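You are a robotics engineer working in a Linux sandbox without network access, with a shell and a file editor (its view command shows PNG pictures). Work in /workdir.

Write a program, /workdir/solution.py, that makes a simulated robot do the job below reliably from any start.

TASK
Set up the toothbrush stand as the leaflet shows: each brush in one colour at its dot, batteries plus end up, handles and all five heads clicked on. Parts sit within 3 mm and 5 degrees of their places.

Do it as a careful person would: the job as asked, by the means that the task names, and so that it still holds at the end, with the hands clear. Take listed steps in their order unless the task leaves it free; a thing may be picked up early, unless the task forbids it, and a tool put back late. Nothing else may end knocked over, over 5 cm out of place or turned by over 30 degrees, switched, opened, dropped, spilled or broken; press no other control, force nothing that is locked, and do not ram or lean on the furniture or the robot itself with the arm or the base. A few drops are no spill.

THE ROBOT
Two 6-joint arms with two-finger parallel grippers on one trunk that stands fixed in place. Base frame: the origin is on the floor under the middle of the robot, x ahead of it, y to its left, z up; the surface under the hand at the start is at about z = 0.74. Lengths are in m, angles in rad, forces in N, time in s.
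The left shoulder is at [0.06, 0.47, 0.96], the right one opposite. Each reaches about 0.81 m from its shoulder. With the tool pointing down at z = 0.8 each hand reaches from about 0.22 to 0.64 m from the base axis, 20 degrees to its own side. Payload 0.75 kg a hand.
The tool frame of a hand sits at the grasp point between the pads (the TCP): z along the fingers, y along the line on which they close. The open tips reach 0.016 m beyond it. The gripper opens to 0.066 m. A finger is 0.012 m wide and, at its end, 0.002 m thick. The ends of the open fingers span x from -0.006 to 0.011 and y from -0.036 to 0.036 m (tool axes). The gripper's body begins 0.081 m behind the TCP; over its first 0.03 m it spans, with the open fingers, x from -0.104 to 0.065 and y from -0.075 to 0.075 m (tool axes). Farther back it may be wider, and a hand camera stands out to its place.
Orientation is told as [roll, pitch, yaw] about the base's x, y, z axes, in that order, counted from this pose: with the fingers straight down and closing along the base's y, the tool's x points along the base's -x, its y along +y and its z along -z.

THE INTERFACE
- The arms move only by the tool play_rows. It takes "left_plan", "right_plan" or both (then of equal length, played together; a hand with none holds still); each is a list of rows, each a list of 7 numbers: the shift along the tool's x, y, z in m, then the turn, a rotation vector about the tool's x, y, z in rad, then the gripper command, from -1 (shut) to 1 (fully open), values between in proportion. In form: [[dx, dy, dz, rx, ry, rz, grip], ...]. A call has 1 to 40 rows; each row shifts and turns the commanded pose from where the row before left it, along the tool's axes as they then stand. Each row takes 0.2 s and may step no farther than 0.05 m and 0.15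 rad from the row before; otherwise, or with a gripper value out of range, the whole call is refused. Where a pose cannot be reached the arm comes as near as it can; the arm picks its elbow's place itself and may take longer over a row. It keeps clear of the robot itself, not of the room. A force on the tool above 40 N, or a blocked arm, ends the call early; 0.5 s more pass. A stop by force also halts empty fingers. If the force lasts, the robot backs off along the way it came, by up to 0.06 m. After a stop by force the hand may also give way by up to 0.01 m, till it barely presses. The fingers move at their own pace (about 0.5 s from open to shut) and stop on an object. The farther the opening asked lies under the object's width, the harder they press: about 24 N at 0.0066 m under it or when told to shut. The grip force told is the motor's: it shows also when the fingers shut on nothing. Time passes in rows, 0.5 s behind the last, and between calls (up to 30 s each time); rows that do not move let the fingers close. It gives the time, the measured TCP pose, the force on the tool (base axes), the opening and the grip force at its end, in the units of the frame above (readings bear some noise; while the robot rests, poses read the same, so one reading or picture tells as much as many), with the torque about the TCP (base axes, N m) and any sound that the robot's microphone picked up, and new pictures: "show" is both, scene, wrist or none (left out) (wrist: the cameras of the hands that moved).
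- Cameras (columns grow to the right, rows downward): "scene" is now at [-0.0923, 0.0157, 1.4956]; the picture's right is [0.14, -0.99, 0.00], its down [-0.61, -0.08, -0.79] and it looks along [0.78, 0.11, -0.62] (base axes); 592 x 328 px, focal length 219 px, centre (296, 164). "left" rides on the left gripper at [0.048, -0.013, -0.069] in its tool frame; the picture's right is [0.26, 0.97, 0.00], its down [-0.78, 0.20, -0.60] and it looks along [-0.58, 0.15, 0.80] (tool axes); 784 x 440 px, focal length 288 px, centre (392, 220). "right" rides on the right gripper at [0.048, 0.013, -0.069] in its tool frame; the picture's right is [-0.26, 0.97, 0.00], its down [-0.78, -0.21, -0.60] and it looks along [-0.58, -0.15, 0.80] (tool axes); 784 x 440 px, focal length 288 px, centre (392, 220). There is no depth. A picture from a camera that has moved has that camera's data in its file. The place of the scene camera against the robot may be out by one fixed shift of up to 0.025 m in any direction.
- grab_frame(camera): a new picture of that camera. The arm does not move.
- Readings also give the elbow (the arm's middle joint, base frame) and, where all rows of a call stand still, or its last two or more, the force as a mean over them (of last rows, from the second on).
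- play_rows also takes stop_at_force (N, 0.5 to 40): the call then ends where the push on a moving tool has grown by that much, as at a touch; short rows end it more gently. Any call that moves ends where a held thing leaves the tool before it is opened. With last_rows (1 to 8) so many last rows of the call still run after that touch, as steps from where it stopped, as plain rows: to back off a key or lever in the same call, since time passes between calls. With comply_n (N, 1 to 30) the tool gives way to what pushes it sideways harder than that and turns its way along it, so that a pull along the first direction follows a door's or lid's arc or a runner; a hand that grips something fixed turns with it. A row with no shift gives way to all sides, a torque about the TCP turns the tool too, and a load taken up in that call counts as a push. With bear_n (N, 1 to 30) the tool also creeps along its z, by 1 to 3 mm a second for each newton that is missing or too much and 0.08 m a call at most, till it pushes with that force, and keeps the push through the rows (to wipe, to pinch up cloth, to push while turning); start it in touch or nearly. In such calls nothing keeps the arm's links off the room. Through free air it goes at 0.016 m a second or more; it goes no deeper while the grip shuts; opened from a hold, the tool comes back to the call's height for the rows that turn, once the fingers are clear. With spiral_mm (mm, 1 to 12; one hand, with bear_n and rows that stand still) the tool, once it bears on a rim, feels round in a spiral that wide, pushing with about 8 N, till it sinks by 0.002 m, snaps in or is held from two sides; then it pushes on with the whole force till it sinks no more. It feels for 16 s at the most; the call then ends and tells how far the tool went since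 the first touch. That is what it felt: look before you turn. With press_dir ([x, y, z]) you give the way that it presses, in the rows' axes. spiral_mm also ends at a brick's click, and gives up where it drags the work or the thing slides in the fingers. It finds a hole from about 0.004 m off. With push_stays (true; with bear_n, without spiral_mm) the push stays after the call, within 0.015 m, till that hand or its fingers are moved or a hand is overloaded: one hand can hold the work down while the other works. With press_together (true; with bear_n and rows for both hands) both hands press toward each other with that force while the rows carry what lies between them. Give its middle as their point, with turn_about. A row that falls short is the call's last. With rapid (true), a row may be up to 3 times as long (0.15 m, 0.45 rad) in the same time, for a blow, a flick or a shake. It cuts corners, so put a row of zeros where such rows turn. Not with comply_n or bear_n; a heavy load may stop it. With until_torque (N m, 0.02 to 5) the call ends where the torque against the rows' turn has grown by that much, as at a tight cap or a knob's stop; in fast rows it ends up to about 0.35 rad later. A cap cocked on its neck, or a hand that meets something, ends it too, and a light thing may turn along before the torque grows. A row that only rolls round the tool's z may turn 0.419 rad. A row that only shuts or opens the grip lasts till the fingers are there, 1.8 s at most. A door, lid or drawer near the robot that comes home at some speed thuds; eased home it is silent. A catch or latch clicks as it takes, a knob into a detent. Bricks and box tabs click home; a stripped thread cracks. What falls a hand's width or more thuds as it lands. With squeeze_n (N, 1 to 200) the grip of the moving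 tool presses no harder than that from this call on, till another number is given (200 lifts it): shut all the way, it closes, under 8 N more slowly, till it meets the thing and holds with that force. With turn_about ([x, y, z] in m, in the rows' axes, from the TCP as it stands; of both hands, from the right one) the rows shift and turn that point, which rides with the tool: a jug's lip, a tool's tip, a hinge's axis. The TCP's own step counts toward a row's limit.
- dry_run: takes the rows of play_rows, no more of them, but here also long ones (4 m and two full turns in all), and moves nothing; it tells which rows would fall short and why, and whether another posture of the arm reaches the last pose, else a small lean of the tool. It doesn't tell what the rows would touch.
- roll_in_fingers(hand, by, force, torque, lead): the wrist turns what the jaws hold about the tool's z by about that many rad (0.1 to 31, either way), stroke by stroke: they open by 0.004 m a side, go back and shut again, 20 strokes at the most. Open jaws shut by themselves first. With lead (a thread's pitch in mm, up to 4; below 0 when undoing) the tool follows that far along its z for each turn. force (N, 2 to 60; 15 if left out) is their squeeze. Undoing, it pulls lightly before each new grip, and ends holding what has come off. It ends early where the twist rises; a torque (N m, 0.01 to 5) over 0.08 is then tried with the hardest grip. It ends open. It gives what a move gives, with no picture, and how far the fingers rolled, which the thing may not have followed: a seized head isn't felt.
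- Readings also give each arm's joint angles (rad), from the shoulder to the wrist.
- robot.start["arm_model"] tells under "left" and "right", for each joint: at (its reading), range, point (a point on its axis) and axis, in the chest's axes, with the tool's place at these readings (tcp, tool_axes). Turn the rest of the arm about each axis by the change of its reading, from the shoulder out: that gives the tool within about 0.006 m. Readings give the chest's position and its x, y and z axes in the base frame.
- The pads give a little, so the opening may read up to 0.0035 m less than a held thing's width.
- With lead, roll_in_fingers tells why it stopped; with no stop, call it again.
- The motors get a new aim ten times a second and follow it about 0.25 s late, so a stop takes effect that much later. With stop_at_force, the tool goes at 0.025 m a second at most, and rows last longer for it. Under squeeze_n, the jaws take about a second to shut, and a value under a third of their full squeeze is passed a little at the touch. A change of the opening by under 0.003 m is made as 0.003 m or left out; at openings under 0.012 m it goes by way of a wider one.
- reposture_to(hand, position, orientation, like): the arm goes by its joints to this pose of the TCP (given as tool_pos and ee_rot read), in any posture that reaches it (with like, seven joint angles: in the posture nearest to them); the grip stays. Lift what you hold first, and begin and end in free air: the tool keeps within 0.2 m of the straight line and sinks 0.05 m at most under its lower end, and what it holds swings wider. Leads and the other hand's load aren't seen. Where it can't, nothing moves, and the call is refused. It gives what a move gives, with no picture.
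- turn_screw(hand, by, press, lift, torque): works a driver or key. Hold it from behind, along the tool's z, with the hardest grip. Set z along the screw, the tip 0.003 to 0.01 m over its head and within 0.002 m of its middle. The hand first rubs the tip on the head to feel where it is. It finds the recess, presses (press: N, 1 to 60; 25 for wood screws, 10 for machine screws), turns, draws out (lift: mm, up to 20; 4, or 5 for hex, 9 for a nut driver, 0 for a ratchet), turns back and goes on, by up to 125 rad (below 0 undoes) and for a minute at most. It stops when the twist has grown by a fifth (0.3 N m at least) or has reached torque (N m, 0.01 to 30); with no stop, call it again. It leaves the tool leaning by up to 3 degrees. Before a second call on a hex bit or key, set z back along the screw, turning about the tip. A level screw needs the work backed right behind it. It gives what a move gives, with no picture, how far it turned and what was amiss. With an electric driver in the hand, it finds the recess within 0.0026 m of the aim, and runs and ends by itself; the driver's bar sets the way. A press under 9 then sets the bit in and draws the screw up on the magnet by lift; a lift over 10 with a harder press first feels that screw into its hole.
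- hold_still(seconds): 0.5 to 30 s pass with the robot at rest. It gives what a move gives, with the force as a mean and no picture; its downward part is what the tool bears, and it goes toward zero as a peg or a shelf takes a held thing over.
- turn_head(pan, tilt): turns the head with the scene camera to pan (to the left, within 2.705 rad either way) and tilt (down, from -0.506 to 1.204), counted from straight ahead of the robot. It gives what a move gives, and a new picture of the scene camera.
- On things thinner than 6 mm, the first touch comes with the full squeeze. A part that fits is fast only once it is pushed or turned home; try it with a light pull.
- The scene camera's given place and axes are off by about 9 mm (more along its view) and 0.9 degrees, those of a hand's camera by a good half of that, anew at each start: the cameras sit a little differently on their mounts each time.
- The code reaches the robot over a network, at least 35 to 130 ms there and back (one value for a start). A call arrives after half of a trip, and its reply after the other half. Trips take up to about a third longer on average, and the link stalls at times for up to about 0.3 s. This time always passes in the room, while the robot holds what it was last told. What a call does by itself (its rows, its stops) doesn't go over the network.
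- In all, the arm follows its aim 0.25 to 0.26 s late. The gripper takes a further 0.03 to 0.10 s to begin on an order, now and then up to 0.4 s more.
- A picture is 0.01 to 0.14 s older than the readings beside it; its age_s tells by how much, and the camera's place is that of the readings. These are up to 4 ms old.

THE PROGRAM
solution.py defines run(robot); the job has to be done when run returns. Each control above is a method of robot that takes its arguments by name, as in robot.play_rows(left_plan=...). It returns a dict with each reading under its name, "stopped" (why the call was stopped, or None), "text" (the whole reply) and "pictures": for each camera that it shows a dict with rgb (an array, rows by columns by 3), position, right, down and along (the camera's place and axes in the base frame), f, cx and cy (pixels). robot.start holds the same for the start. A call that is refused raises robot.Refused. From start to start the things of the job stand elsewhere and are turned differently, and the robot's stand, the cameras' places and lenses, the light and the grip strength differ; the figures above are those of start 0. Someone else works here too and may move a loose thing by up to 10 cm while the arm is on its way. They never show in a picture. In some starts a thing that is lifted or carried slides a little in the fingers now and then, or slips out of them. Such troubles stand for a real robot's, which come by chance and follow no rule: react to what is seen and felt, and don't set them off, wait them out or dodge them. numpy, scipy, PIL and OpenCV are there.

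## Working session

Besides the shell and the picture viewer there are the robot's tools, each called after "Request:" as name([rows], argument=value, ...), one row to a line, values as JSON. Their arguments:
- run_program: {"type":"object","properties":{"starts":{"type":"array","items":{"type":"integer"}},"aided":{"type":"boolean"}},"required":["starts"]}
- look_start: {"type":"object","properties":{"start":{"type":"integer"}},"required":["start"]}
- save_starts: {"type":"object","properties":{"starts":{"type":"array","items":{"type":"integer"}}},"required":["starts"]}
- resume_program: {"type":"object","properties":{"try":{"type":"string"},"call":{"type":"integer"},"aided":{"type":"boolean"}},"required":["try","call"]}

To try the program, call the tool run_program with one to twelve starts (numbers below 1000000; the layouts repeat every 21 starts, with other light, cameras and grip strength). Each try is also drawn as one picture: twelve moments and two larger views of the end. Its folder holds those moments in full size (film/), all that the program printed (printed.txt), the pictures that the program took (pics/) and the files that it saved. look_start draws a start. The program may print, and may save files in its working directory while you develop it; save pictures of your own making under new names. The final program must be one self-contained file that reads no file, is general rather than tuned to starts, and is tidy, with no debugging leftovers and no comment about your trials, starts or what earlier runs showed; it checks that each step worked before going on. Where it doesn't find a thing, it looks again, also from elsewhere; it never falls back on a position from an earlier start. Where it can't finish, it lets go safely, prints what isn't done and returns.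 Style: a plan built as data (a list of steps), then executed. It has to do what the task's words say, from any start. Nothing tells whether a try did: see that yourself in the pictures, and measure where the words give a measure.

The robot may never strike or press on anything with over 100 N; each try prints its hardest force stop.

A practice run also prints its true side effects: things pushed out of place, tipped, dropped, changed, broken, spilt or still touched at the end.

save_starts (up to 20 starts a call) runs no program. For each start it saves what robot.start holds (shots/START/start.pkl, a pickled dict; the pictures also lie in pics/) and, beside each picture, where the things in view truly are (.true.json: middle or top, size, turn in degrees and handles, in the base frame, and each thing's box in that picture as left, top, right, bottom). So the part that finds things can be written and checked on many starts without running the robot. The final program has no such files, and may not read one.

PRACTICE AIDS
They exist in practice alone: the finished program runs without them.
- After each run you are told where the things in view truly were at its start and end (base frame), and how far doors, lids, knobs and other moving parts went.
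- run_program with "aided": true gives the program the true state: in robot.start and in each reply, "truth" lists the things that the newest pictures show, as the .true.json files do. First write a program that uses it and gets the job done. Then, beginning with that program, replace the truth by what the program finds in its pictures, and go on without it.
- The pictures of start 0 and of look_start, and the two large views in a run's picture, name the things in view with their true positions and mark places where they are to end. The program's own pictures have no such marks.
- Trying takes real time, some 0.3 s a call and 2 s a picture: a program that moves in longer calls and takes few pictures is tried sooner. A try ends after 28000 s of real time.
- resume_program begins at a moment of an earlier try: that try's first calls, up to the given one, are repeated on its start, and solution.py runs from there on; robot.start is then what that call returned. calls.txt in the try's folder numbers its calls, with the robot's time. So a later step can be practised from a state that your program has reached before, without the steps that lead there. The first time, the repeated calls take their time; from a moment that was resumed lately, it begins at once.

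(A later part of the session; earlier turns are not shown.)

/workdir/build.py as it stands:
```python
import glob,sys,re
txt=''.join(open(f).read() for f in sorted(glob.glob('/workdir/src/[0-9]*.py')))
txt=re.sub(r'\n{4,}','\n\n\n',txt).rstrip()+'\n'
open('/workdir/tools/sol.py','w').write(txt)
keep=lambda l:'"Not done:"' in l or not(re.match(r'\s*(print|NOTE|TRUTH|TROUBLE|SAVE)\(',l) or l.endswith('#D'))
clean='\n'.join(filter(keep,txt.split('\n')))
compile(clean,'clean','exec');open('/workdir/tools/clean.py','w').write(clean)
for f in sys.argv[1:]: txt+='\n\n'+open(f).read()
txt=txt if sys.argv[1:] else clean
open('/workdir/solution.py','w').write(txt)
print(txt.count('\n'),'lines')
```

View /workdir/runs/031_start83/film.png

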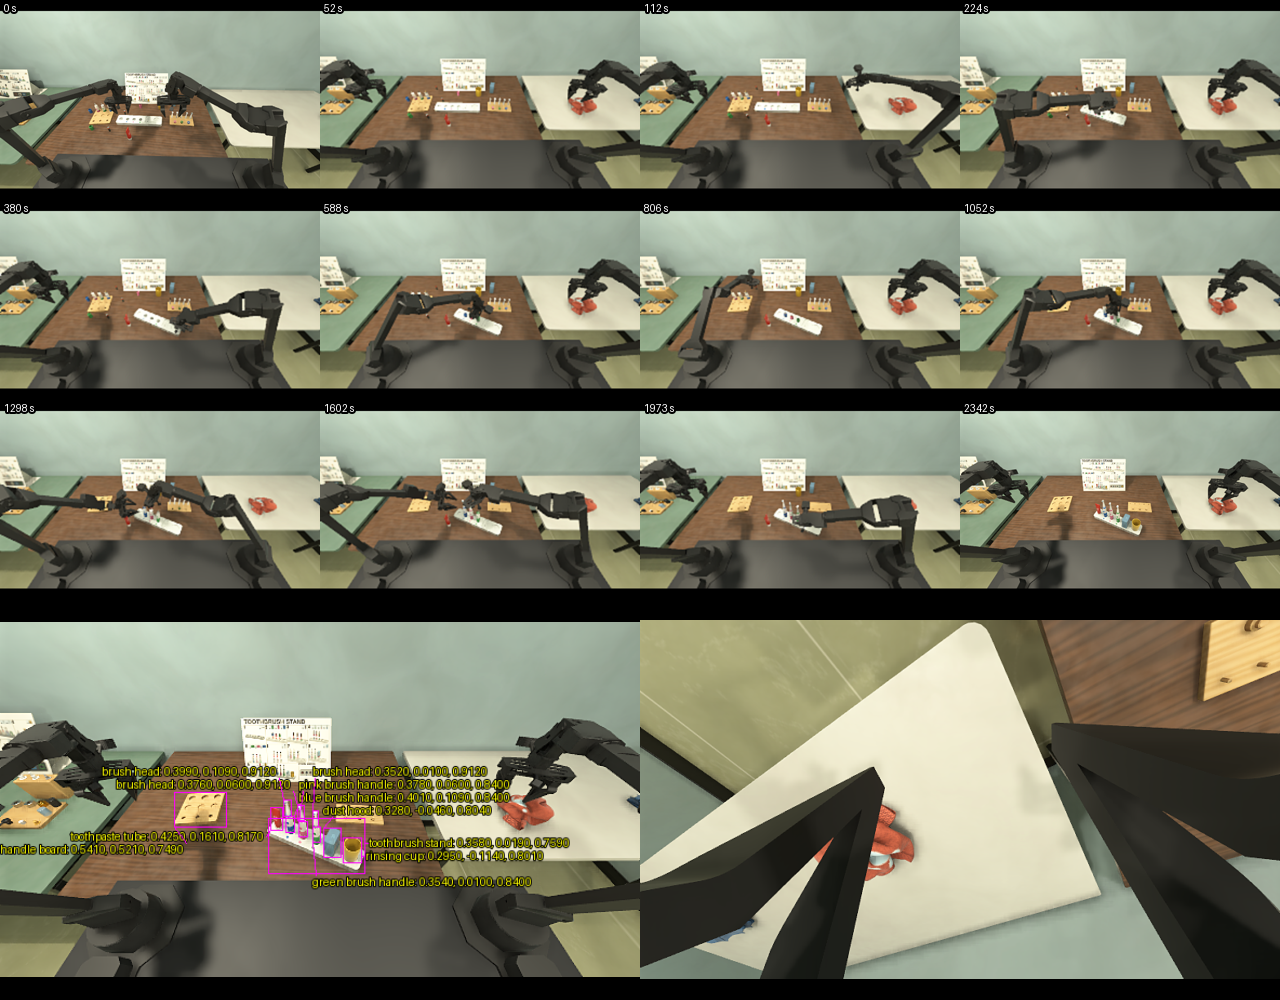

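```bash
cd /workdir && python build.py && wc solution.py && sed -n 1,520p solution.py
```

```text
2735 lines
  2735  15134 129864 solution.py
"""Sets up the toothbrush stand as its leaflet shows.

The hand cameras find every thing by fitting its known shape to the pictures.
Views of the stand calibrate both arms.  The stand is slid to where both arms
reach all of it, and the parts are then put on in the order of the leaflet,
each one steered by camera, pushed home and checked.

Lengths are in metres and angles in radians, except in the shape tables (mm).
A pose is a 4 x 4 matrix.
"""
import contextlib
import copy
import functools
import itertools
from dataclasses import dataclass, field, replace

import cv2
import numpy as np
from scipy.spatial.distance import cdist
from scipy.spatial.transform import Rotation

# ---------------------------------------------------------------- geometry

MM = 0.001
DEG = np.pi / 180
TABLE = 0.74
X, Y, Z = np.eye(3)


class Trouble(Exception):
    """A step did not work out."""


class DeadEnd(Trouble):
    """A step cannot work out, however often it is tried."""


def turn(vector):
    """Rotation matrix of a rotation vector."""
    return cv2.Rodrigues(np.asarray(vector, float))[0]


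def turn_vector(matrix):
    return Rotation.from_matrix(matrix).as_rotvec()


def frame(position=(0, 0, 0), rotation=np.eye(3)):
    pose = np.eye(4)
    pose[:3, :3], pose[:3, 3] = rotation, position
    return pose


def level(x, y, z, yaw=0.0):
    """An upright pose."""
    return frame((x, y, z), turn(Z * yaw))


def yaw_of(pose):
    return np.arctan2(pose[1, 0], pose[0, 0])


def wrap(angle, period=2 * np.pi):
    return (angle + period / 2) % period - period / 2


def invert(pose):
    return frame(-pose[:3, 3] @ pose[:3, :3], pose[:3, :3].T)


def carry(pose, points):
    """Points of a frame, told in its parent frame."""
    return points @ pose[:3, :3].T + pose[:3, 3]


def localise(pose, points):
    """Points of the parent frame, told in the frame."""
    return (points - pose[:3, 3]) @ pose[:3, :3]


def shifted(pose, shift):
    moved = pose.copy()
    moved[..., :3, 3] += shift
    return moved


def nudged(pose, step):
    """The pose shifted by step[:3] and turned about its origin by step[3:]."""
    return frame(pose[:3, 3] + step[:3], turn(step[3:]) @ pose[:3, :3])


def step_between(start, end):
    """The step that nudges one pose into another."""
    return np.r_[end[:3, 3] - start[:3, 3],
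                 turn_vector(end[:3, :3] @ start[:3, :3].T)]


def length(vectors):
    return np.linalg.norm(vectors, axis=-1)


def unit(vectors):
    return vectors / (length(vectors)[..., None] + 1e-12)


def angle_between(a, b):
    return np.arccos(np.clip(unit(a) @ unit(b), -1, 1))


def ramp(value, low, high):
    """0 at low, 1 at high, straight in between."""
    return np.clip((value - low) / (high - low), 0, 1)


# ------------------------------------------------------------------ shapes

class Loft:
    """A solid given by rounded-rectangle sections along its z axis.

    A section is (z, radius, colour) or (z, (half x, half y, corner), colour),
    in mm; the colour is that of the surface from there to the next section.
    """

    def __init__(self, sections, place=np.eye(4), centres=((0, 0),)):
        self.place = place
        self.centres = np.pad(np.resize(centres, (len(sections), 2)) * MM,
                              ((1, 1), (0, 0)), "edge")
        self.flat = sections[0][0] == sections[-1][0]
        sections = [(sections[0][0], 0, sections[0][2]), *sections,
                    (sections[-1][0], 0, None)]
        self.z = np.array([s[0] for s in sections]) * MM
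        self.size = np.array([np.ones(3) * s[1] for s in sections]) * MM
        self.colours = [s[2] for s in sections[:-1]]
        straight = self.size[:, :2] - self.size[:, 2:]
        angles, corners = [], []
        signs = np.array([(1, -1), (1, 1), (-1, 1), (-1, -1), (1, -1)])
        for side in range(4):
            count = int(straight[:, 1 - side % 2].max() / (2 * MM))
            for share in (np.arange(count) + 0.5) / max(count, 1):
                angles.append(side * np.pi / 2)
                corners.append(signs[side] + share * (signs[side + 1] - signs[side]))
            for share in np.linspace(0, 1, 13)[:None if straight.any() else -1]:
                angles.append((side + share) * np.pi / 2)
                corners.append(signs[side + 1])
        out = np.c_[np.cos(angles), np.sin(angles)]
        rings = self.centres[:, None] + straight[:, None] * corners + self.size[:, None, 2:] * out
        self.rings = np.dstack([rings, self.z[:, None] + 0 * rings[..., 0]])
        self.along = np.c_[-out[:, 1], out[:, 0], 0 * out[:, 0]]
        self.rise = np.diff(self.rings, axis=0)
        self.normals = unit(np.cross(self.along, self.rise))

    def distance(self, points):
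        """Distance to the solid (below zero inside), from points of its owner."""
        points = localise(self.place, points)
        z = self.z[1:-1] + 1e-7 * np.arange(len(self.z) - 2)
        half_x, half_y, corner, x, y = (np.interp(points[..., 2], z, column)
                                        for column in np.c_[self.size, self.centres][1:-1].T)
        dx = np.abs(points[..., 0] - x) - half_x + corner
        dy = np.abs(points[..., 1] - y) - half_y + corner
        side = (np.hypot(np.maximum(dx, 0), np.maximum(dy, 0))
                + np.minimum(np.maximum(dx, dy), 0) - corner)
        end = np.maximum(z[0] - points[..., 2], points[..., 2] - z[-1])
        return (np.hypot(np.maximum(side, 0), np.maximum(end, 0))
                + np.minimum(np.maximum(side, end), 0))

    def outline(self, eye, spacing):
        """Edges seen from the eye, as (colour, points, tangents, inward)."""
        eye = localise(self.place, eye)
        facing = (self.normals * (eye - self.rings[:-1])).sum(-1)
        front = facing > 0
        edges = []
        for k, colour in enumerate(self.colours):
            if self.z[k + 1] - self.z[k] > 2 * MM:
                for i in np.flatnonzero(front[k] != np.roll(front[k], 1)):
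                    share = facing[k, i] / (facing[k, i] - facing[k, i - 1])
                    foot, rise, normal = (a[k, i] + share * (a[k, i - 1] - a[k, i])
                                          for a in (self.rings, self.rise, self.normals))
                    count = max(1, int(length(rise) / spacing))
                    points = foot + (np.arange(count)[:, None] + 0.5) / count * rise
                    edges.append((colour, points, rise + 0 * points, -normal + 0 * points))
            if k:
                ring = self.rings[k]
                run = np.cumsum(length(ring - np.roll(ring, 1, axis=0))) // spacing
                picked = run != np.roll(run, 1)
                below, above = self.colours[k - 1], colour
                convex = (self.rise[k] * self.normals[k - 1]).sum(-1) < -1e-6
                seam = front[k - 1] & front[k] & (below != above)
                lower = front[k - 1] & ~front[k] & convex
                upper = ~front[k - 1] & front[k] & (convex | self.flat)
                if above in PLAIN:
                    lower = lower | seam
                else:
                    upper = upper | seam
                edges.append((below, *(a[lower & picked] for a in
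                                       (ring, self.along, -self.rise[k - 1]))))
                edges.append((above, *(a[upper & picked] for a in
                                       (ring, self.along, self.rise[k]))))
        rotation = self.place[:3, :3].T
        return [(colour, carry(self.place, points), along @ rotation, inward @ rotation)
                for colour, points, along, inward in edges if colour and len(points)]


class Shape:
    """The lofts of one thing; flat ones are marks on its surface."""

    def __init__(self, *lofts):
        self.lofts = lofts
        self.solids = [loft for loft in lofts if not loft.flat]
        self.skin = np.vstack([carry(loft.place, loft.rings[1:-1].reshape(-1, 3))
                               for loft in self.solids])
        self.low, self.high = self.skin.min(0), self.skin.max(0)
        self.middle = (self.low + self.high) / 2
        self.radius = length(self.skin - self.middle).max()
        self.height = self.high[2]

    def distance(self, points):
        return np.min([loft.distance(points) for loft in self.solids], axis=0)


def mark(size, colour, x, y, z, rotation=np.eye(3)):
    return Loft([(0, size, colour)], frame(np.array([x, y, z]) * MM, rotation))


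PLAIN = ("white", "steel", "black", "shade")
FRONT = turn(X * np.pi / 2)
COLOURS = ("blue", "pink", "green")
STAND_TOP = 27
SOCKET_X = {"tube": -157.5, "blue": -100, "pink": -45, "green": 10, "hood": 71.5, "cup": 146}
PEG_Y = 15
HANDLE_HOLES = [level(x * MM, 57.5 * MM, 6 * MM) for x in (-56, 0, 56)]
HEAD_PEGS = [level(x * MM, 28 * MM, 12 * MM) for x in (-80, -40, 0, 40, 80)]
RING_POSTS = [level(x * MM, -28 * MM, 20 * MM) for x in (-56, 0, 56)]

STAND = Shape(
    Loft([(0, (190, 42.5, 14), "side"), (STAND_TOP, (190, 42.5, 14), "white")]),
    *[mark(5.25, colour, SOCKET_X[colour], -29, STAND_TOP) for colour in COLOURS])
HANDLE_BOARD = Shape(Loft([(0, (85, 87.5, 8), "shade"), (18, (85, 87.5, 8), "wood")]))
PEG_BOARD = Shape(Loft([(0, (100, 50, 4), "shade"), (12, (100, 50, 4), "wood")]))
LEAFLET = Shape(Loft([(0, (215, 5, 1), "white"), (280, (215, 25, 1), "white")],
                     centres=[(0, 3), (0, 100)]))
BATTERY = Shape(Loft([(0, 7.15, "black"), (36, 7.15, "red"), (49, 7.15, "steel")]))
HEAD = Shape(Loft([(0, 7.35, "grey"), (12, 7.3, "grey"), (25, 6.2, "grey"), (42, 4.1, "grey"),
                   (60, 3.45, "grey")]),
             Loft([(-3, 4.2, "grey"), (-0.95, 6.35, "grey"), (3.1, 6.35, "grey"),
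                   (3.1, 5.7, "grey"), (10.4, 5.7, "shade")], frame(Z * 65.8 * MM, FRONT)))
HOOD = Shape(Loft([(0, (19.8, 32.8, 9), "clear"), (83, (19.8, 32.8, 9), "clear"),
                   (84.7, (17.8, 30.8, 7), "clear")]))
TUBE = Shape(Loft([(0, 13, "white"), *((z, (x, y, y), "red") for z, x, y in (
    (21.6, 13, 13), (35, 13.2, 12.8), (50, 14.1, 11.5), (65, 15.5, 9.1), (80, 17, 6.6),
    (95, 18.7, 4.3), (110, 19.9, 2), (122, 21, 0.3)))]))
CRIMP = Shape(Loft([(110, (19.9, 2, 2), "red"), (122, (21, 0.3, 0.3), "red")]))
CRIMP.lofts[0].colours[0] = None
CUP = Shape(Loft([(0, 25, "yellow"), (82, 28.75, "yellow")]))


def case_shape(colour):
    return Shape(Loft([(0, 13, colour), (36, 13, colour), (36, 10.25, colour),
                       (44, 10.25, colour)]))


def handle_shape(colour):
    return Shape(Loft([(0, 13.2, colour), (28, 13.2, "white"), (45, 13.2, "white"),
                       (82, 11.3, "white"), (82, 5.8, "white"), (89, 5.8, "white"),
                       (89, 3, "steel"), (106.8, 3, "steel"), (108, 2, "steel")]),
                 mark((5.5, 7.5, 5.5), colour, 0, -13.6, 48, FRONT))


def ring_shape(colour):
    return Shape(Loft([(0, 10.8, colour), (8, 10.8, colour)]))


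@dataclass(eq=False)
class Thing:
    """A thing on the map; one that rides on a board or the stand has a seat on it."""
    name: str
    kind: str
    shape: Shape
    colour: str
    pose: np.ndarray = None
    carrier: "Thing" = None
    seat: np.ndarray = None
    tried: list = field(default_factory=list)

    def at(self, pose):
        """The same thing in another pose."""
        return replace(self, pose=pose)

    @property
    def seated(self):
        return self.carrier is not None and self.carrier.kind == "stand"

    @property
    def upright(self):
        return self.pose[2, 2] > np.cos(12 * DEG)

    @property
    def middle(self):
        return carry(self.pose, self.shape.middle)

    def distance(self, points):
        return self.shape.distance(localise(self.pose, points))


# -------------------------------------------------------------- kinematics

UPPER_ARM = np.array([0.05955, 0, 0.3])
FOREARM = 0.3
HAND_LENGTH = 0.1998
POINTING_DOWN = np.diag([-1.0, 1.0, -1.0])
JOINT_RANGE = np.array([[-2.1, -1.78, 0.37, -2.3, 0.12, -3.03], [2.1, 1.215, 2.98, 2.3, 2.18, 3.03]])
TRUNK_FRONT, TRUNK_TOP, SHOULDER_ROOM = 0.24, 0.95, 0.17
JOINT_RESERVE = np.array([0.08, -0.02, 0.08, 0.08, 0.08, 0.08])


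def tool_pose(position, azimuth, tilt):
    """The tool with level jaws, leaning by tilt so that it points out along azimuth."""
    return frame(position, turn(Z * azimuth) @ turn(Y * -tilt) @ POINTING_DOWN)


class Arm:
    """Joints: waist, shoulder, elbow, forearm roll, wrist pitch, wrist roll."""

    def __init__(self, side):
        self.sign = 1 if side == "left" else -1
        self.shoulder = np.array([0.06, 0.47 * self.sign, 0.96])
        self.sense = np.array([-1, 1, 1, -1, 1, -1]) if side == "left" else np.ones(6)
        self.offsets = np.zeros(6)

    def chain(self, joints):
        """The tool's pose, and a point and the axis of each joint."""
        rotation, point, points, axes = np.eye(3), self.shoulder, [], []
        links = (0 * Z, UPPER_ARM, FOREARM * Z, 0 * Z, 0 * Z, HAND_LENGTH * Z)
        for angle, axis, link in zip(joints, (Z, Y, Y, Z, Y, Z), links):
            points.append(point)
            axes.append(rotation @ axis)
            rotation = rotation @ turn(axis * angle)
            point = point + rotation @ link
        return frame(point, rotation), np.array(points), np.array(axes)

    def tool(self, joints):
        return self.chain(joints)[0]

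    def jacobian(self, joints):
        tool, points, axes = self.chain(joints)
        return np.vstack([np.cross(axes, tool[:3, 3] - points).T, axes.T])

    def joints(self, tools):
        """Elbow-up joint angles for one tool pose or many."""
        wrist = tools[..., :3, 3] - HAND_LENGTH * tools[..., :3, 2] - self.shoulder
        upper, lean = length(UPPER_ARM), np.arctan2(UPPER_ARM[0], UPPER_ARM[2])
        bend = np.arccos(np.clip((length(wrist) ** 2 - upper ** 2 - FOREARM ** 2)
                                 / (2 * upper * FOREARM), -1, 1))
        waist = np.arctan2(wrist[..., 1], wrist[..., 0])
        shoulder = (np.arctan2(length(wrist[..., :2]), wrist[..., 2]) - lean
                    - np.arctan2(FOREARM * np.sin(bend), upper + FOREARM * np.cos(bend)))
        elbow = bend + lean
        forearm = Rotation.from_euler("ZY", np.stack([waist, shoulder + elbow], -1))
        rest = np.swapaxes(forearm.as_matrix(), -1, -2) @ tools[..., :3, :3]
        return np.stack([waist, shoulder, elbow,
                         np.arctan2(rest[..., 1, 2], rest[..., 0, 2]),
                         np.arccos(np.clip(rest[..., 2, 2], -1, 1)),
                         np.arctan2(rest[..., 2, 1], -rest[..., 2, 0])], -1)

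    def within(self, joints, reserve=0):
        """The nearest joint angles that the arm can take."""
        low, high = JOINT_RANGE + self.offsets
        return np.clip(joints, low + reserve, high - reserve)

    def leeway(self, tools):
        """How far these poses are from the joints' limits (rad) and from the trunk (dm)."""
        joints, (low, high) = self.joints(tools) - self.offsets, JOINT_RANGE
        palm = tools[..., :3, 3] - 0.08 * tools[..., :3, 2]
        trunk = 10 * np.minimum(np.maximum(palm[..., 0] - TRUNK_FRONT, palm[..., 2] - TRUNK_TOP),
                                length(palm[..., :2] - self.shoulder[:2]) - SHOULDER_ROOM)
        return np.minimum((np.minimum(joints - low, high - joints) - JOINT_RESERVE).min(-1), trunk)


# Finger sections in the tool frame, mm: z, lowest and highest x, and how far
# its inner and outer face lie beyond half the opening.
FINGER = np.array([(15.7, -1.3, 8.8, 0, 1.8), (8, -4, 10.3, 0.7, 5.2), (0, -6.8, 11.9, 1.5, 8.7),
                   (-9, -10, 13.7, 2.3, 12.6), (-18, -13.1, 15.5, 3.2, 16.5),
                   (-32, -20, 19, 4.5, 22), (-44, -25, 26, 6, 25), (-56, -30, 32, 8, 27),
                   (-72, -22, 22, 9, 27)]) * MM
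# Balls that fill the gripper's body, mm: xs, ys, zs, radius.
BODY = [((-16, 0, 16), np.linspace(-64, 64, 11), (-91,), 13),
        ((36, 52), (-16, 0, 16), (-84,), 14),
        ((-24, 0), (-16, 16), (-120,), 20),
        ((-50, -75), (-12, 12), (-128,), 16),
        ((-100,), (-12, 12), (-118,), 18),
        ((0,), (0,), (-155, -185, -210), 32)]
FULL_OPEN = 0.066


def finger_points(opening, side):
    """Corners of one finger's sections in the tool frame."""
    return np.array([(x, side * (opening / 2 + y), z) for z, *spans in FINGER
                     for x in spans[:2] for y in spans[2:]])


def fingertips(opening):
    """The straight-edged ends of both fingers as a shape in the tool frame."""
    ends, lofts = FINGER[[4, 0]] / MM, []
    for side in (-1, 1):
        lofts.append(Loft(
            [(z, ((high - low) / 2, (outer - inner) / 2, 0.1), "finger")
             for z, low, high, inner, outer in ends],
            centres=[((low + high) / 2, side * (opening / MM + inner + outer) / 2)
                     for z, low, high, inner, outer in ends]))
        lofts[-1].colours[0] = None
    return Shape(*lofts)


def gripper_balls(opening, spacing=0.015):
    """Rows of (x, y, z, radius) that stand for the gripper."""
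    sections = [section for upper, lower in zip(FINGER, FINGER[1:]) for section in
                np.linspace(upper, lower, 1 + int((upper[0] - lower[0]) / spacing), endpoint=False)]
    balls = [(x, side * (opening / 2 + y), z, 0)
             for z, low, high, inner, outer in [*sections, FINGER[-1]]
             for x in np.linspace(low, high, 2 + int((high - low) / spacing))
             for y in np.linspace(inner, outer, 2 + int((outer - inner) / 0.014))
             for side in (-1, 1)]
    balls += [np.array([*centre, radius]) * MM for *spans, radius in BODY
              for centre in itertools.product(*spans)]
    return np.array(balls)


# ------------------------------------------------------------------ vision

CLIPPED = 250
EDGE_SPACING = 4
# Colour: hue from, hue to (degrees), then ramps for saturation up, saturation
# down, brightness up and brightness down; brightness is 1 for the lit stand.
ANY = (-2, -1)
NEVER = (9, 8)
PALETTE = {
    "red": (-3, 17, (0.19, 0.27), NEVER, (0.08, 0.14), NEVER),
    "pink": (-62, -3, (0.06, 0.10), NEVER, (0.08, 0.14), NEVER),
    "green": (92, 165, (0.08, 0.13), NEVER, (0.06, 0.12), NEVER),
    "blue": (195, 232, (0.13, 0.19), NEVER, (0.06, 0.12), NEVER),
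    "yellow": (34, 58, (0.22, 0.28), NEVER, (0.08, 0.14), NEVER),
    "wood": (28, 52, (0.07, 0.11), (0.29, 0.24), (0.30, 0.45), NEVER),
    "table": (8, 29, (0.03, 0.06), (0.3, 0.25), (0.05, 0.1), (0.95, 0.8)),
    "clear": (175, 245, (0.01, 0.035), (0.22, 0.17), (0.15, 0.25), NEVER),
    "white": (-360, 360, ANY, (0.11, 0.06), (0.25, 0.45), NEVER),
    "side": (-360, 360, ANY, (0.11, 0.06), (0.25, 0.45), NEVER),
    "grey": (-360, 360, ANY, (0.10, 0.055), (0.12, 0.26), NEVER),
    "steel": (-360, 360, ANY, (0.13, 0.07), (0.08, 0.2), NEVER),
    "black": (-360, 360, ANY, (0.14, 0.08), ANY, (0.36, 0.22)),
    "finger": (-360, 360, ANY, NEVER, ANY, (0.5, 0.25)),
    "shade": (-360, 360, ANY, NEVER, ANY, NEVER),
}


def likeness(rgb, colour, lenient=False):
    """How much, from 0 to 1, white-balanced pixels look like a colour.

    A lenient rating allows for glare, shade and light thrown back by other things.
    """
    low, high, *ramps = PALETTE[colour]
    if lenient:
        ramps = np.array(ramps) * [[0.5], [1.4], [0.5], [1.5]]
    red, green, blue = np.moveaxis(rgb, -1, 0)
    total = red + green + blue + 0.08
    warm, yellow = (red - (green + blue) / 2) / total, 0.866 * (green - blue) / total
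    hue = (np.degrees(np.arctan2(yellow, warm)) + 80) % 360 - 80
    saturation, brightness = np.hypot(warm, yellow), rgb.max(-1)
    score = ramp(np.minimum(hue - low, high - hue), -3, 3)
    for value, ends in zip((saturation, saturation, brightness, brightness), ramps):
        score = score * ramp(value, *ends)
    return score.astype(np.float32)


class View:
    """A picture with the pose of its camera."""

    def __init__(self, picture, pose, white):
        self.picture, self.raw, self.white = picture, picture["rgb"], white.astype(np.float32)
        self.focal = picture["f"]
        self.centre = np.array([picture["cx"], picture["cy"]]) - 0.5
        self.pose = pose
        self.free = np.zeros(self.raw.shape[:2], np.uint8)
        self.free[2:-2, 2:-2] = 1

    @property
    def eye(self):
        return self.pose[:3, 3]

    def pixels(self, points):
        local = localise(self.pose, points)
        return local[..., :2] / np.maximum(local[..., 2:], 0.002) * self.focal + self.centre

    def on_plane(self, pixels, z):
        """Where the rays through these pixels come down to a height."""
        flat = (np.asarray(pixels) - self.centre) / self.focal
        rays = np.concatenate([flat, 1 + 0 * flat[..., :1]], -1) @ self.pose[:3, :3].T
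        return self.eye + rays * (z - self.eye[2]) / np.minimum(rays[..., 2:], -1e-3)

    def colours(self, pixels, blur=0):
        """The white-balanced colours at some pixels."""
        raw = sample(cv2.GaussianBlur(self.raw, (0, 0), blur) if blur else self.raw, pixels)
        rgb = raw / self.white
        return np.where(raw < CLIPPED, rgb, rgb.max(-1, keepdims=True))

    def looks(self, colour, pixels):
        """How much some pixels look like a colour."""
        return likeness(self.colours(pixels, 0.7), colour)

    def shows(self, points):
        return sample(self.free, self.pixels(points)) > 0

    def hull(self, points, canvas=None):
        """Paints the convex outline of some points."""
        canvas = np.zeros_like(self.free) if canvas is None else canvas
        corners = np.clip(self.pixels(points), -2e4, 2e4) * 8
        return cv2.fillConvexPoly(canvas, cv2.convexHull(corners.astype(np.int32)), 1, shift=3)

    def hide_fingers(self, tool, opening):
        fingers = np.zeros_like(self.free)
        for side in (-1, 1):
            corners = carry(tool, finger_points(opening, side))
            for first in range(0, len(corners) - 4, 4):
```

```bash
cd /workdir && sed -n 520,1060p solution.py
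```

```text
            for first in range(0, len(corners) - 4, 4):
                self.hull(corners[first:first + 8], fingers)
        dark = cv2.dilate(fingers, disc(7))
        dark[dark > 0] = self.looks("black", np.argwhere(dark)[:, ::-1]) > 0.5
        dark = cv2.morphologyEx(dark, cv2.MORPH_OPEN, disc(2))
        fingers = cv2.erode(fingers, disc(5)) | (cv2.dilate(fingers, disc(5)) & dark)
        self.free &= 1 - cv2.dilate(fingers, disc(2))

    def hide_gripper(self, tool, opening):
        """Leaves out the other hand's fingers and body."""
        self.hide_fingers(tool, opening)
        body = np.array([ball[:3] + ball[3] * way for ball in gripper_balls(opening) if ball[3]
                         for way in (X, Y, Z, -X, -Y, -Z)])
        self.free &= 1 - self.hull(carry(tool, body))


def disc(radius):
    return cv2.getStructuringElement(cv2.MORPH_ELLIPSE, (2 * radius + 1,) * 2)


def sample(image, pixels):
    """The image's values at any pixel positions; zero outside it."""
    count = pixels.size // 2
    grid = np.zeros((count // 256 + 1, 256, 2), np.float32)
    grid.reshape(-1, 2)[:count] = np.clip(pixels, -9, 9999).reshape(-1, 2)
    values = cv2.remap(image, grid, None, cv2.INTER_LINEAR).reshape(-1, *image.shape[2:])
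    return values[:count].reshape(pixels.shape[:-1] + image.shape[2:])


def hidden(points, eye, things):
    """Which points lie behind or inside one of the things."""
    blocked = np.zeros(len(points), bool)
    rays, reach = unit(eye - points), length(eye - points)
    for thing in things:
        along = ((thing.middle - points) * rays).sum(1)
        miss = length(points + rays * along[:, None] - thing.middle)
        live = np.flatnonzero((miss < thing.shape.radius) & ~blocked)
        run = np.maximum(along[live] - thing.shape.radius, 1.2 * MM)
        end = np.minimum(along + thing.shape.radius, reach)
        while len(live):
            gap = thing.distance(points[live] + rays[live] * run[:, None])
            blocked[live[(gap < -0.3 * MM) & (run < end[live])]] = True
            run = run + np.clip(0.7 * gap, 1.5 * MM, 20 * MM)
            going = ~blocked[live] & (run < end[live])
            live, run = live[going], run[going]
    return blocked


class Outline:
    """The visible edge points of a thing in a view, kept in its own or another frame."""

    def __init__(self, view, thing, others=(), relative=np.eye(4)):
        self.view = view
        eye = localise(thing.pose, view.eye)
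        spacing = EDGE_SPACING * length(view.eye - thing.middle) / view.focal
        edges = [edge for loft in thing.shape.lofts for edge in loft.outline(eye, spacing)]
        colours = np.concatenate([[edge[0]] * len(edge[1]) for edge in edges] or [[]])
        points, along, inward = (np.vstack([edge[i] for edge in edges] or [np.zeros((0, 3))])
                                 for i in (1, 2, 3))
        world = carry(thing.pose, points)
        seen = view.shows(world)
        seen[seen] = ~hidden(world[seen], view.eye, [thing, *others])
        self.share = seen.sum() / max(len(seen), 1)
        self.colours, self.points = colours[seen], carry(relative, points[seen])
        self.along, self.inward = (unit(way[seen]) @ relative[:3, :3].T for way in (along, inward))

    def search(self, pose, reach, credit):
        """Looks across each edge, reach pixels either way, for the true edge.

        Credit is what a sharp edge counts for even where its colour is wrong.
        """
        view = self.view
        pixels = view.pixels(carry(pose, self.points))
        along, inward = (view.pixels(carry(pose, self.points + 0.1 * MM * way)) - pixels
                         for way in (self.along, self.inward))
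        along = unit(along)
        out = np.c_[-along[:, 1], along[:, 0]]
        self.out = out = out * -np.sign((out * inward).sum(1))[:, None]
        stride = 0.5 if reach < 8 else 1.0
        offsets = stride * np.arange(-int(reach / stride) - 6, int(reach / stride) + 7)
        line = pixels[:, None] + offsets[:, None] * out[:, None]
        rgb = sum(view.colours(line + k * along[:, None]) for k in (-1, 0, 1)) / 3
        like = np.zeros(rgb.shape[:2])
        for colour in set(self.colours):
            rows = self.colours == colour
            like[rows] = 0.4 * likeness(rgb[rows], colour) + 0.6 * likeness(rgb[rows], colour, True)

        def moved(values, by):
            return values[:, 6 + by:values.shape[1] - 6 + by]

        inside, outside = (sum(moved(like, way * k) for k in (3, 4, 5)) / 3 for way in (-1, 1))
        change = length(moved(rgb, 1) - moved(rgb, -1)) / (length(moved(rgb, 0)) + 0.2)
        free = sample(view.free, line)
        score = (np.sqrt(change) * np.maximum(inside * (1 - 0.6 * outside), credit)
                 * moved(free, -2) * moved(free, 2))
        near = np.exp(-0.5 * (offsets[6:-6] / reach) ** 2)
        best, rows = np.argmax(score * near, axis=1), np.arange(len(pixels))
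        window = rgb[rows[:, None], best[:, None] + 6 + np.arange(-4, 5)]
        contrast = unit(window[:, -1] + window[:, -2] - window[:, 0] - window[:, 1])
        slope = np.maximum((np.diff(window, axis=1) * contrast[:, None]).sum(-1), 0) ** 2
        middle = slope @ np.arange(-3.5, 4) / (slope.sum(1) + 1e-12)
        self.found = pixels + (offsets[best + 6] + stride * middle)[:, None] * out
        rivals = np.where(out @ out.T > 0.7, cdist(self.found, pixels), np.inf)
        own = length(self.found - pixels) < rivals.min(1, initial=np.inf) + 1
        self.weight = ramp(score[rows, best], 0.06, 0.25) * own

    def misfit(self, pose):
        """Pixels from the model's edges to the found ones, and their slope by a nudge."""
        world = carry(pose, self.points)
        local = localise(self.view.pose, world)
        depth = np.maximum(local[:, 2:], 0.002)
        slope = np.c_[self.out, -(self.out * local[:, :2] / depth).sum(1)]
        slope = slope * self.view.focal / depth @ self.view.pose[:3, :3].T
        return (((self.found - self.view.pixels(world)) * self.out).sum(1),
                np.c_[slope, np.cross(world - pose[:3, 3], slope)])


@dataclass
class Fit:
    pose: np.ndarray
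    information: np.ndarray
    match: float
    count: int
    share: float
    outlines: list = field(repr=False)
    agreed: np.ndarray = field(repr=False)

    def agreeing(self, colours, unseen=0):
        """The share of the edges of these colours that the pictures bear out."""
        chosen = np.concatenate([np.isin(outline.colours, colours) for outline in self.outlines])
        return (self.agreed[chosen].sum() + unseen * max(8 - chosen.sum(), 0)) / max(chosen.sum(), 8)

    def merit(self, thing):
        return np.sqrt(self.match * self.agreeing([thing.colour], 0.6 * self.match))


def doubt(shift, tilt, pose=np.eye(4)):
    """Information matrix for spreads (mm, degrees) along a pose's axes."""
    axes = np.kron(np.eye(2), pose[:3, :3])
    spread = np.r_[np.ones(3) * shift * MM, np.ones(3) * tilt * DEG]
    return axes @ np.diag(spread ** -2.0) @ axes.T


def fit(thing, views, prior, reach, others=(), guess=None, riders=(), credit=0):
    """Fits the edges of a thing and its riders to the views, within a prior about its pose."""
    trial = thing.at(thing.pose if guess is None else guess)
    others = [other for other in others if other not in riders and (
        other.shape is not thing.shape or length(other.middle - thing.middle) > 8 * MM)]
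    places = [np.eye(4), *(invert(thing.pose) @ rider.pose for rider in riders)]
    reaches = [reach * 0.6 ** k for k in range(9) if reach * 0.6 ** k > 3] + [3, 2.5]
    for number, reach in enumerate(reaches):
        if number in (0, 2, len(reaches) - 1):
            group = [one.at(trial.pose @ place) for one, place in zip([thing, *riders], places)]
            outlines = [Outline(view, one, [*others, *(two for two in group if two is not one)], place)
                        for view in views for one, place in zip(group, places)]
        for outline in outlines:
            outline.search(trial.pose, reach, credit)
        weight = np.concatenate([outline.weight for outline in outlines])
        scale = max(0.6, reach / 4)
        for _ in range(3):
            errors, slopes = (np.concatenate(parts) for parts in
                              zip(*(outline.misfit(trial.pose) for outline in outlines)))
            trust = weight / (1 + (errors / scale) ** 2) / (1.5 * scale) ** 2
            information = slopes.T @ (slopes * trust[:, None])
            pull = slopes.T @ (trust * errors) + prior @ step_between(trial.pose, thing.pose)
            trial.pose = nudged(trial.pose, np.linalg.solve(information + prior, pull))
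    agreed = weight * (np.abs(errors) < 1.3)
    return Fit(trial.pose, information, agreed.sum() / max(len(agreed), 1), len(agreed),
               max(outline.share for outline in outlines), outlines, agreed)


def track(thing, view, prior, guesses, others=(), riders=()):
    """The best of several fits to one view of a thing that is known to be about there."""
    def worth(found):
        step = step_between(thing.pose, found.pose)
        return found.match + 0.3 * found.agreeing(COLOURS) - 0.01 * step @ prior @ step

    return max((fit(thing, [view], prior, reach, others, guess, riders, 0.3 * (reach < 7))
                for guess, reach in guesses), key=worth)


def bare_edges(thing, view, others=()):
    """How well a view shows a thing's edges where they are, whatever their colour."""
    return fit(thing, [view], doubt(0.01, 0.01), 3, others, credit=1)


def evidence(views, colour, points):
    """From -1 (something else) over 0 (unseen) to 1 (that colour) for each point."""
    total, seen = np.zeros((2, *points.shape[:-1]))
    for view in views:
        shown = view.shows(points)
        weight = (0.35 / length(points[shown] - view.eye)) ** 2
        total[shown] += weight * (2 * view.looks(colour, view.pixels(points[shown])) - 1)
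        seen[shown] += weight
    return ((total - 0.05) / (seen + 0.1)).astype(np.float32)


class Ground:
    """A map of the table seen from above."""

    def __init__(self, xs, ys, cell):
        self.cell = cell
        self.xy = np.stack(np.meshgrid(np.arange(*xs, cell), np.arange(*ys, cell),
                                       indexing="ij"), -1)

    def at(self, z):
        return np.dstack([self.xy, z + 0 * self.xy[..., 0]])

    def evidence(self, views, colour, z):
        return evidence(views, colour, self.at(z))

    def best_place(self, layers, yaws, span):
        """The (score, x, y, yaw) at which patterns best match their evidence.

        A layer is an evidence map and a function giving weights at local points.
        """
        half = int(span / self.cell)
        steps = np.arange(-half, half + 1) * self.cell
        grid = np.stack(np.meshgrid(steps, steps, [0], indexing="ij"), -1)[:, :, 0]
        best = (-np.inf,)
        for yaw in yaws:
            local, score = grid @ turn(Z * yaw), 0
            for signs, pattern in layers:
                weights = pattern(local).astype(np.float32)
                score = score + cv2.filter2D(signs, -1, weights / np.abs(weights).sum(),
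                                             borderType=cv2.BORDER_CONSTANT) / len(layers)
            cell = np.unravel_index(score.argmax(), score.shape)
            best = max(best, (score[cell], *self.xy[cell], yaw))
        return best


def slab_pattern(shape, rim=0.02):
    """Weights for a slab's top: for its colour within, against it all round."""
    def pattern(points):
        gap = shape.distance(points + Z * shape.height)
        return 1.0 * (gap <= 0) - (gap > 4 * MM) * (gap < rim)
    return pattern


def spot_pattern(x, y, radius):
    return lambda points: 1.0 * (length(points - [x, y, 0]) < radius)


# ------------------------------------------------------------------- hands

CAMERA_MOUNT = {
    "left": frame((0.0478, -0.0128, -0.0697), turn((-0.5436, -0.4187, 1.2645))),
    "right": frame((0.0478, 0.0128, -0.0697), turn((-0.4485, -0.5825, 1.7595)))}
STIFFNESS = np.array([130.0, 210.0, 210.0, 100.0, 150.0, 50.0])
# How far a command lies from its joint when that moves down or up, in rad.
SLACK = np.array([[-3, -31, -17, -3, -8, -3], [3, -5, 1, 3, 4, 3]]) * 1e-3
FAST, GENTLE, SLOW, CREEP = 0.04, 0.015, 0.003, 0.001
READ_JOINTS = [0, 1, 3, 4, 5, 6]
WHITE = 195.0


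class Stopped(Trouble):
    """The robot ended a move early."""


class OutOfReach(Stopped):
    """The robot fell short of a row."""


class Hand:
    """One arm, steered joint by joint so that friction and sag are made up for."""

    def __init__(self, robot, side):
        self.robot, self.side, self.arm = robot, side, Arm(side)
        self.reply = robot.start
        self.mount = CAMERA_MOUNT[side]
        self.white = np.ones(3) * WHITE
        self.slack = SLACK.copy()
        self.way = np.zeros(6)
        self.command = self.aim = self.reading
        self.sent, self.jaw = self.arm.tool(self.command), FULL_OPEN
        self.parked, self.astray, self.sounds = False, True, ""
        self.drift = np.eye(4)
        self.load = self.grip = self.hold = self.width = self.open_view = None

    @property
    def reading(self):
        """The motors' angles, refined by the more finely told position of the tool."""
        angles = np.array(self.reply[self.side + "_joint angles"])[READ_JOINTS] * self.arm.sense
        rest = self.reply[self.side + "_tool_pos"] - self.arm.tool(angles)[:3, 3]
        return angles + np.linalg.lstsq(self.arm.jacobian(angles)[:3], rest, rcond=0.05)[0]

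    @property
    def joints(self):
        return self.reading + self.arm.offsets

    @property
    def tool(self):
        """Where the tool is."""
        return self.arm.tool(self.joints)

    @property
    def goal(self):
        """Where the tool was last sent."""
        return self.arm.tool(self.aim + self.arm.offsets)

    @property
    def opening(self):
        return self.reply[self.side + "_opening"]

    def lag(self):
        """What a command needs beyond its aim, given the way each joint last went."""
        return self.slack.mean(0) + self.way * (self.slack[1] - self.slack[0]) / 2

    def row(self, tool):
        """The row that takes the commanded pose to another, as finely as the robot reads it."""
        step = invert(self.sent) @ tool
        shift = np.round(step[:3, 3], 4)
        rotation = np.round(turn_vector(step[:3, :3]) / DEG, 2) * DEG
        self.sent = self.sent @ frame(shift, turn(rotation))
        return [*shift.tolist(), *rotation.tolist(), float(2 * self.jaw / FULL_OPEN - 1)]

    def play(self, commands, **options):
        """Sends joint commands as rows."""
        rows = []
        for command in commands:
            pieces = int(np.abs(command - self.command).sum() / 0.05) + 1
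            tools = [self.arm.tool(end) for end in np.linspace(self.command, command, pieces + 1)]
            for tool, following in zip(tools[1:-1], tools[2:]):
                ahead = step_between(self.sent, following)
                if length(ahead[:3]) > 0.048 or length(ahead[3:]) > 0.145:
                    rows.append(self.row(tool))
            rows.append(self.row(tools[-1]))
            self.command = command
        for first in range(0, len(rows), 40):
            self.reply = self.robot.play_rows(**{self.side + "_plan": rows[first:first + 40]},
                                              **options)
            self.sounds += str(self.reply.get("heard", ""))
            if self.reply["stopped"] or "out of reach" in self.reply["text"]:
                self.command = self.aim = self.reading
                self.sent, self.way = self.arm.tool(self.command), np.zeros(6)
                self.astray, self.parked = True, False
                if self.reply["stopped"]:
                    raise Stopped(f"the {self.side} hand was stopped: {self.reply['stopped']}")
                raise OutOfReach(f"the {self.side} hand was sent out of its reach")

    def commands(self, path, pace):
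        """Joint commands that take the arm through true joint angles at a pace a row."""
        path = np.vstack([self.aim, np.array(path) - self.arm.offsets])
        tools = [self.arm.tool(joints) for joints in path]
        steps = np.array([step_between(a, b) for a, b in zip(tools, tools[1:])])
        run = np.cumsum(np.r_[0, np.maximum(length(steps[:, :3]), 0.33 * length(steps[:, 3:]))
                              + 1e-9])
        marks = np.linspace(0, run[-1], int(run[-1] / pace) + 2)[1:]
        commands, anchor = [], self.aim
        for self.aim in np.array([np.interp(marks, run, column) for column in path.T]).T:
            moved = self.aim - anchor
            turned = (np.abs(moved) > 0.0015) | (moved * self.way > 0)
            self.way = np.where(turned, np.sign(moved), self.way)
            anchor = np.where(turned, self.aim, anchor)
            commands.append(self.aim + self.lag())
        self.parked = False
        return commands

    def line(self, start, end, stride=0.01):
        """Joint angles along a straight move of the tool."""
        step = step_between(start, end)
        shares = np.linspace(0, 1, int(length(step * [1, 1, 1, 0.2, 0.2, 0.2]) / stride) + 2)
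        tools = np.array([nudged(start, share * step) for share in shares[1:]])
        return self.arm.within(self.arm.joints(tools))

    def slide(self, tool, pace=GENTLE):
        commands = self.commands(self.line(self.goal, tool), pace)
        self.play(commands + commands[-1:])

    def learn(self, gain):
        """Mends the slack of each joint's present way by how far it missed its aim."""
        change = gain * np.clip(self.aim - self.reading, -0.012, 0.012)
        slack = self.slack + change * (0.75 + 0.25 * np.outer((-1, 1), self.way))
        self.slack = np.clip(slack, SLACK - 0.03, SLACK + 0.03)

    def settle(self, tool, way=-Z, tolerance=0.8 * MM, tries=3):
        """Comes to a pose along a way, every joint ending on a known side of its slack."""
        goal = self.arm.joints(tool)
        if self.arm.leeway(tool) < -0.15:
            raise Trouble(f"the {self.side} hand cannot get to where it is needed")
        rate = np.linalg.lstsq(self.arm.jacobian(goal), np.r_[way, 0, 0, 0], rcond=0.003)[0]
        sign = np.where(np.abs(rate) < 0.15, 1, np.sign(rate))
        back = goal - sign * np.clip(np.abs(rate) * 0.01, 0.008, 0.12)
        for number in range(tries):
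            commands = self.commands([back], GENTLE)
            commands += commands[-1:] + self.commands([goal], CREEP)
            self.play(commands + commands[-1:])
            miss = self.tool[:3, 3] - tool[:3, 3]
            if length(miss) > 0.025:
                raise Trouble(f"the {self.side} hand did not get to where it was sent")
            self.learn(0.8 / (1 + 0.7 * number))
            if length(np.cross(miss, way)) < tolerance and abs(miss @ way) < 2.5 * MM:
                break

    def ease(self, command, rows):
        """Changes the command evenly over some rows, and waits for the arm."""
        self.play([*np.linspace(self.command, command, rows + 1)[1:], command])

    def surplus(self, force):
        """What a command needs beyond its aim for the tool to push with a force."""
        return self.arm.jacobian(self.aim + self.arm.offsets)[:3].T @ force / STIFFNESS

    def push(self, tool, force):
        """Heads for a pose near by, with a force on top of the arm's own pull."""
        self.commands(self.line(self.goal, tool), SLOW)
        extra = self.surplus(force)
        self.way = np.where(np.abs(extra) > 0.015, np.sign(extra), self.way)
        self.ease(self.aim + self.lag() + extra, 3)

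    def haul(self, path):
        """Drags something heavy through joint angles, bearing a little of its weight."""
        commands = []
        for joints in path:
            way = unit((self.arm.tool(joints) - self.goal)[:3, 3])
            commands += [command + self.surplus(6 * way + 4 * Z)
                         for command in self.commands([joints], 0.005)]
        self.play(commands + commands[-1:] * 2)
        for force in (10, 14):
            rest = (self.goal - self.tool)[:3, 3] * [1, 1, 0]
            if rest @ way > 0.005:
                self.ease(self.aim + self.lag() + self.surplus(force * unit(rest) + 4 * Z), 6)

    def relax(self):
        """Stops pushing, without moving."""
        self.aim, self.way = self.reading, np.zeros(6)
        end = self.aim + self.lag()
        self.ease(end, 2 + int(length(end - self.command) / 0.02))

    def set_jaw(self, opening, squeeze=200):
        self.jaw = min(opening, FULL_OPEN)
        self.play([self.command] * (3 if opening else 6), squeeze_n=squeeze)

    def reposture(self, joints):
        """Goes to true joint angles in free air, and makes the command known again."""
        aim = joints - self.arm.offsets
        tool, like = self.arm.tool(aim), np.insert(aim * self.arm.sense, 2, 0)
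        angles = Rotation.from_matrix(tool[:3, :3] @ POINTING_DOWN).as_euler("xyz")
        self.reply = self.robot.reposture_to(hand=self.side, position=tool[:3, 3].tolist(),
                                             orientation=angles.tolist(), like=like.tolist())
        self.command, self.aim, self.sent, self.way = aim, aim, tool, np.zeros(6)
        if self.astray:
            self.slack, self.astray = SLACK.copy(), False

    def limbs(self, joints):
        """Balls in the base frame for the gripper and the forearm."""
        tool, pivots, _ = self.arm.chain(joints)
        balls = gripper_balls(self.opening)
        return np.vstack([np.c_[carry(tool, balls[:, :3]), balls[:, 3]],
                          np.c_[np.linspace(pivots[2], pivots[3], 8), np.full(8, 0.04)]])

    def look(self):
        picture = self.robot.grab_frame(camera=self.side)["pictures"][self.side]
        return self.view(picture, self.reading, self.opening)

    def view(self, picture, reading, opening):
        view = View(picture, self.camera(reading), self.white)
        view.hand, view.reading, view.opening = self, reading, opening
        view.tool = self.arm.tool(reading + self.arm.offsets)
        view.hide_fingers(view.tool, opening)
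        if opening > 0.9 * FULL_OPEN:
            self.open_view = view
        return view

    def camera(self, reading):
        return self.arm.tool(reading + self.arm.offsets) @ self.mount


# ------------------------------------------------------------- calibration

def loosened(information, noise):
    """An information matrix with a further covariance of noise on top."""
    return np.linalg.solve(np.eye(len(noise)) + information @ noise, information)


class Calibration:
    """Finds joint offsets and camera mounts from sightings of the resting stand."""

    SPREAD = np.r_[[0.04] * 6, [4 * MM] * 3, [0.5 * DEG] * 3]
    READING_NOISE = 0.001

    def __init__(self, hands):
        self.hands = hands
        self.errors = np.zeros((len(hands), 12))
        self.places, self.sightings, self.mounts = [], [], []

    def new_place(self, pose):
        self.places.append(np.r_[pose[:2, 3], yaw_of(pose)])

    @property
    def place(self):
        x, y, yaw = self.places[-1]
        return level(x, y, TABLE, yaw)

    @staticmethod
    def slopes(hand, joints, point):
        """How a pose seen at a point is nudged by each of a hand's twelve errors."""
        tool, pivots, axes = hand.arm.chain(joints)
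        pivots = np.vstack([pivots, [(tool @ hand.mount)[:3, 3]] * 3])
        axes = np.vstack([axes, tool[:3, :3].T])
        turns = np.vstack([np.cross(axes, point - pivots).T, axes.T])
        return np.c_[turns[:, :6], np.vstack([tool[:3, :3], np.zeros((3, 3))]), turns[:, 6:]]

    def note(self, view, found):
        slopes = self.slopes(view.hand, view.reading + view.hand.arm.offsets, found.pose[:3, 3])
        noise = (slopes[:, :6] @ slopes[:, :6].T * self.READING_NOISE ** 2
                 + np.linalg.inv(doubt(0.2, 0.04)))
        self.sightings.append((view.hand, view.reading, len(self.places) - 1,
                               invert(view.pose) @ found.pose, loosened(found.information, noise)))

    def note_fingers(self, hand, views):
        """Takes in where a camera sits, from the fingers in the mean of its pictures."""
        mean = dict(views[0].picture, rgb=sum(view.raw / len(views) for view in views))
        fingers = Thing("fingers", "fingers", fingertips(views[0].opening), "finger", np.eye(4))
        found = fit(fingers, [View(mean, hand.mount, hand.white)], doubt(5, 0.7), 30)
        if found.match > 0.55:
            lever = np.eye(6)
            lever[:3, 3:] = np.cross(np.eye(3), hand.mount[:3, 3])
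            weight = loosened(found.information, np.linalg.inv(doubt(0.2, 0.3)))
            errors = step_between(CAMERA_MOUNT[hand.side], invert(found.pose) @ hand.mount)
            self.mounts.append((self.hands.index(hand), errors, lever.T @ weight @ lever))

    def add(self, view, found):
        self.note(view, found)
        self.solve()

    def solve(self):
        for _ in range(4):
            self.improve()

    def improve(self):
        size = self.errors.size
        normal = np.diag(np.r_[np.tile(self.SPREAD ** -2.0, len(self.hands)),
                               np.ones(3 * len(self.places))])
        pull = -normal @ np.r_[self.errors.ravel(), np.zeros(3 * len(self.places))]
        for number, errors, weight in self.mounts:
            span = slice(12 * number + 6, 12 * number + 12)
            normal[span, span] += weight
            pull[span] += weight @ (errors - self.errors[number, 6:])
        self.misses = []
        for hand, reading, place, seen, weight in self.sightings:
```

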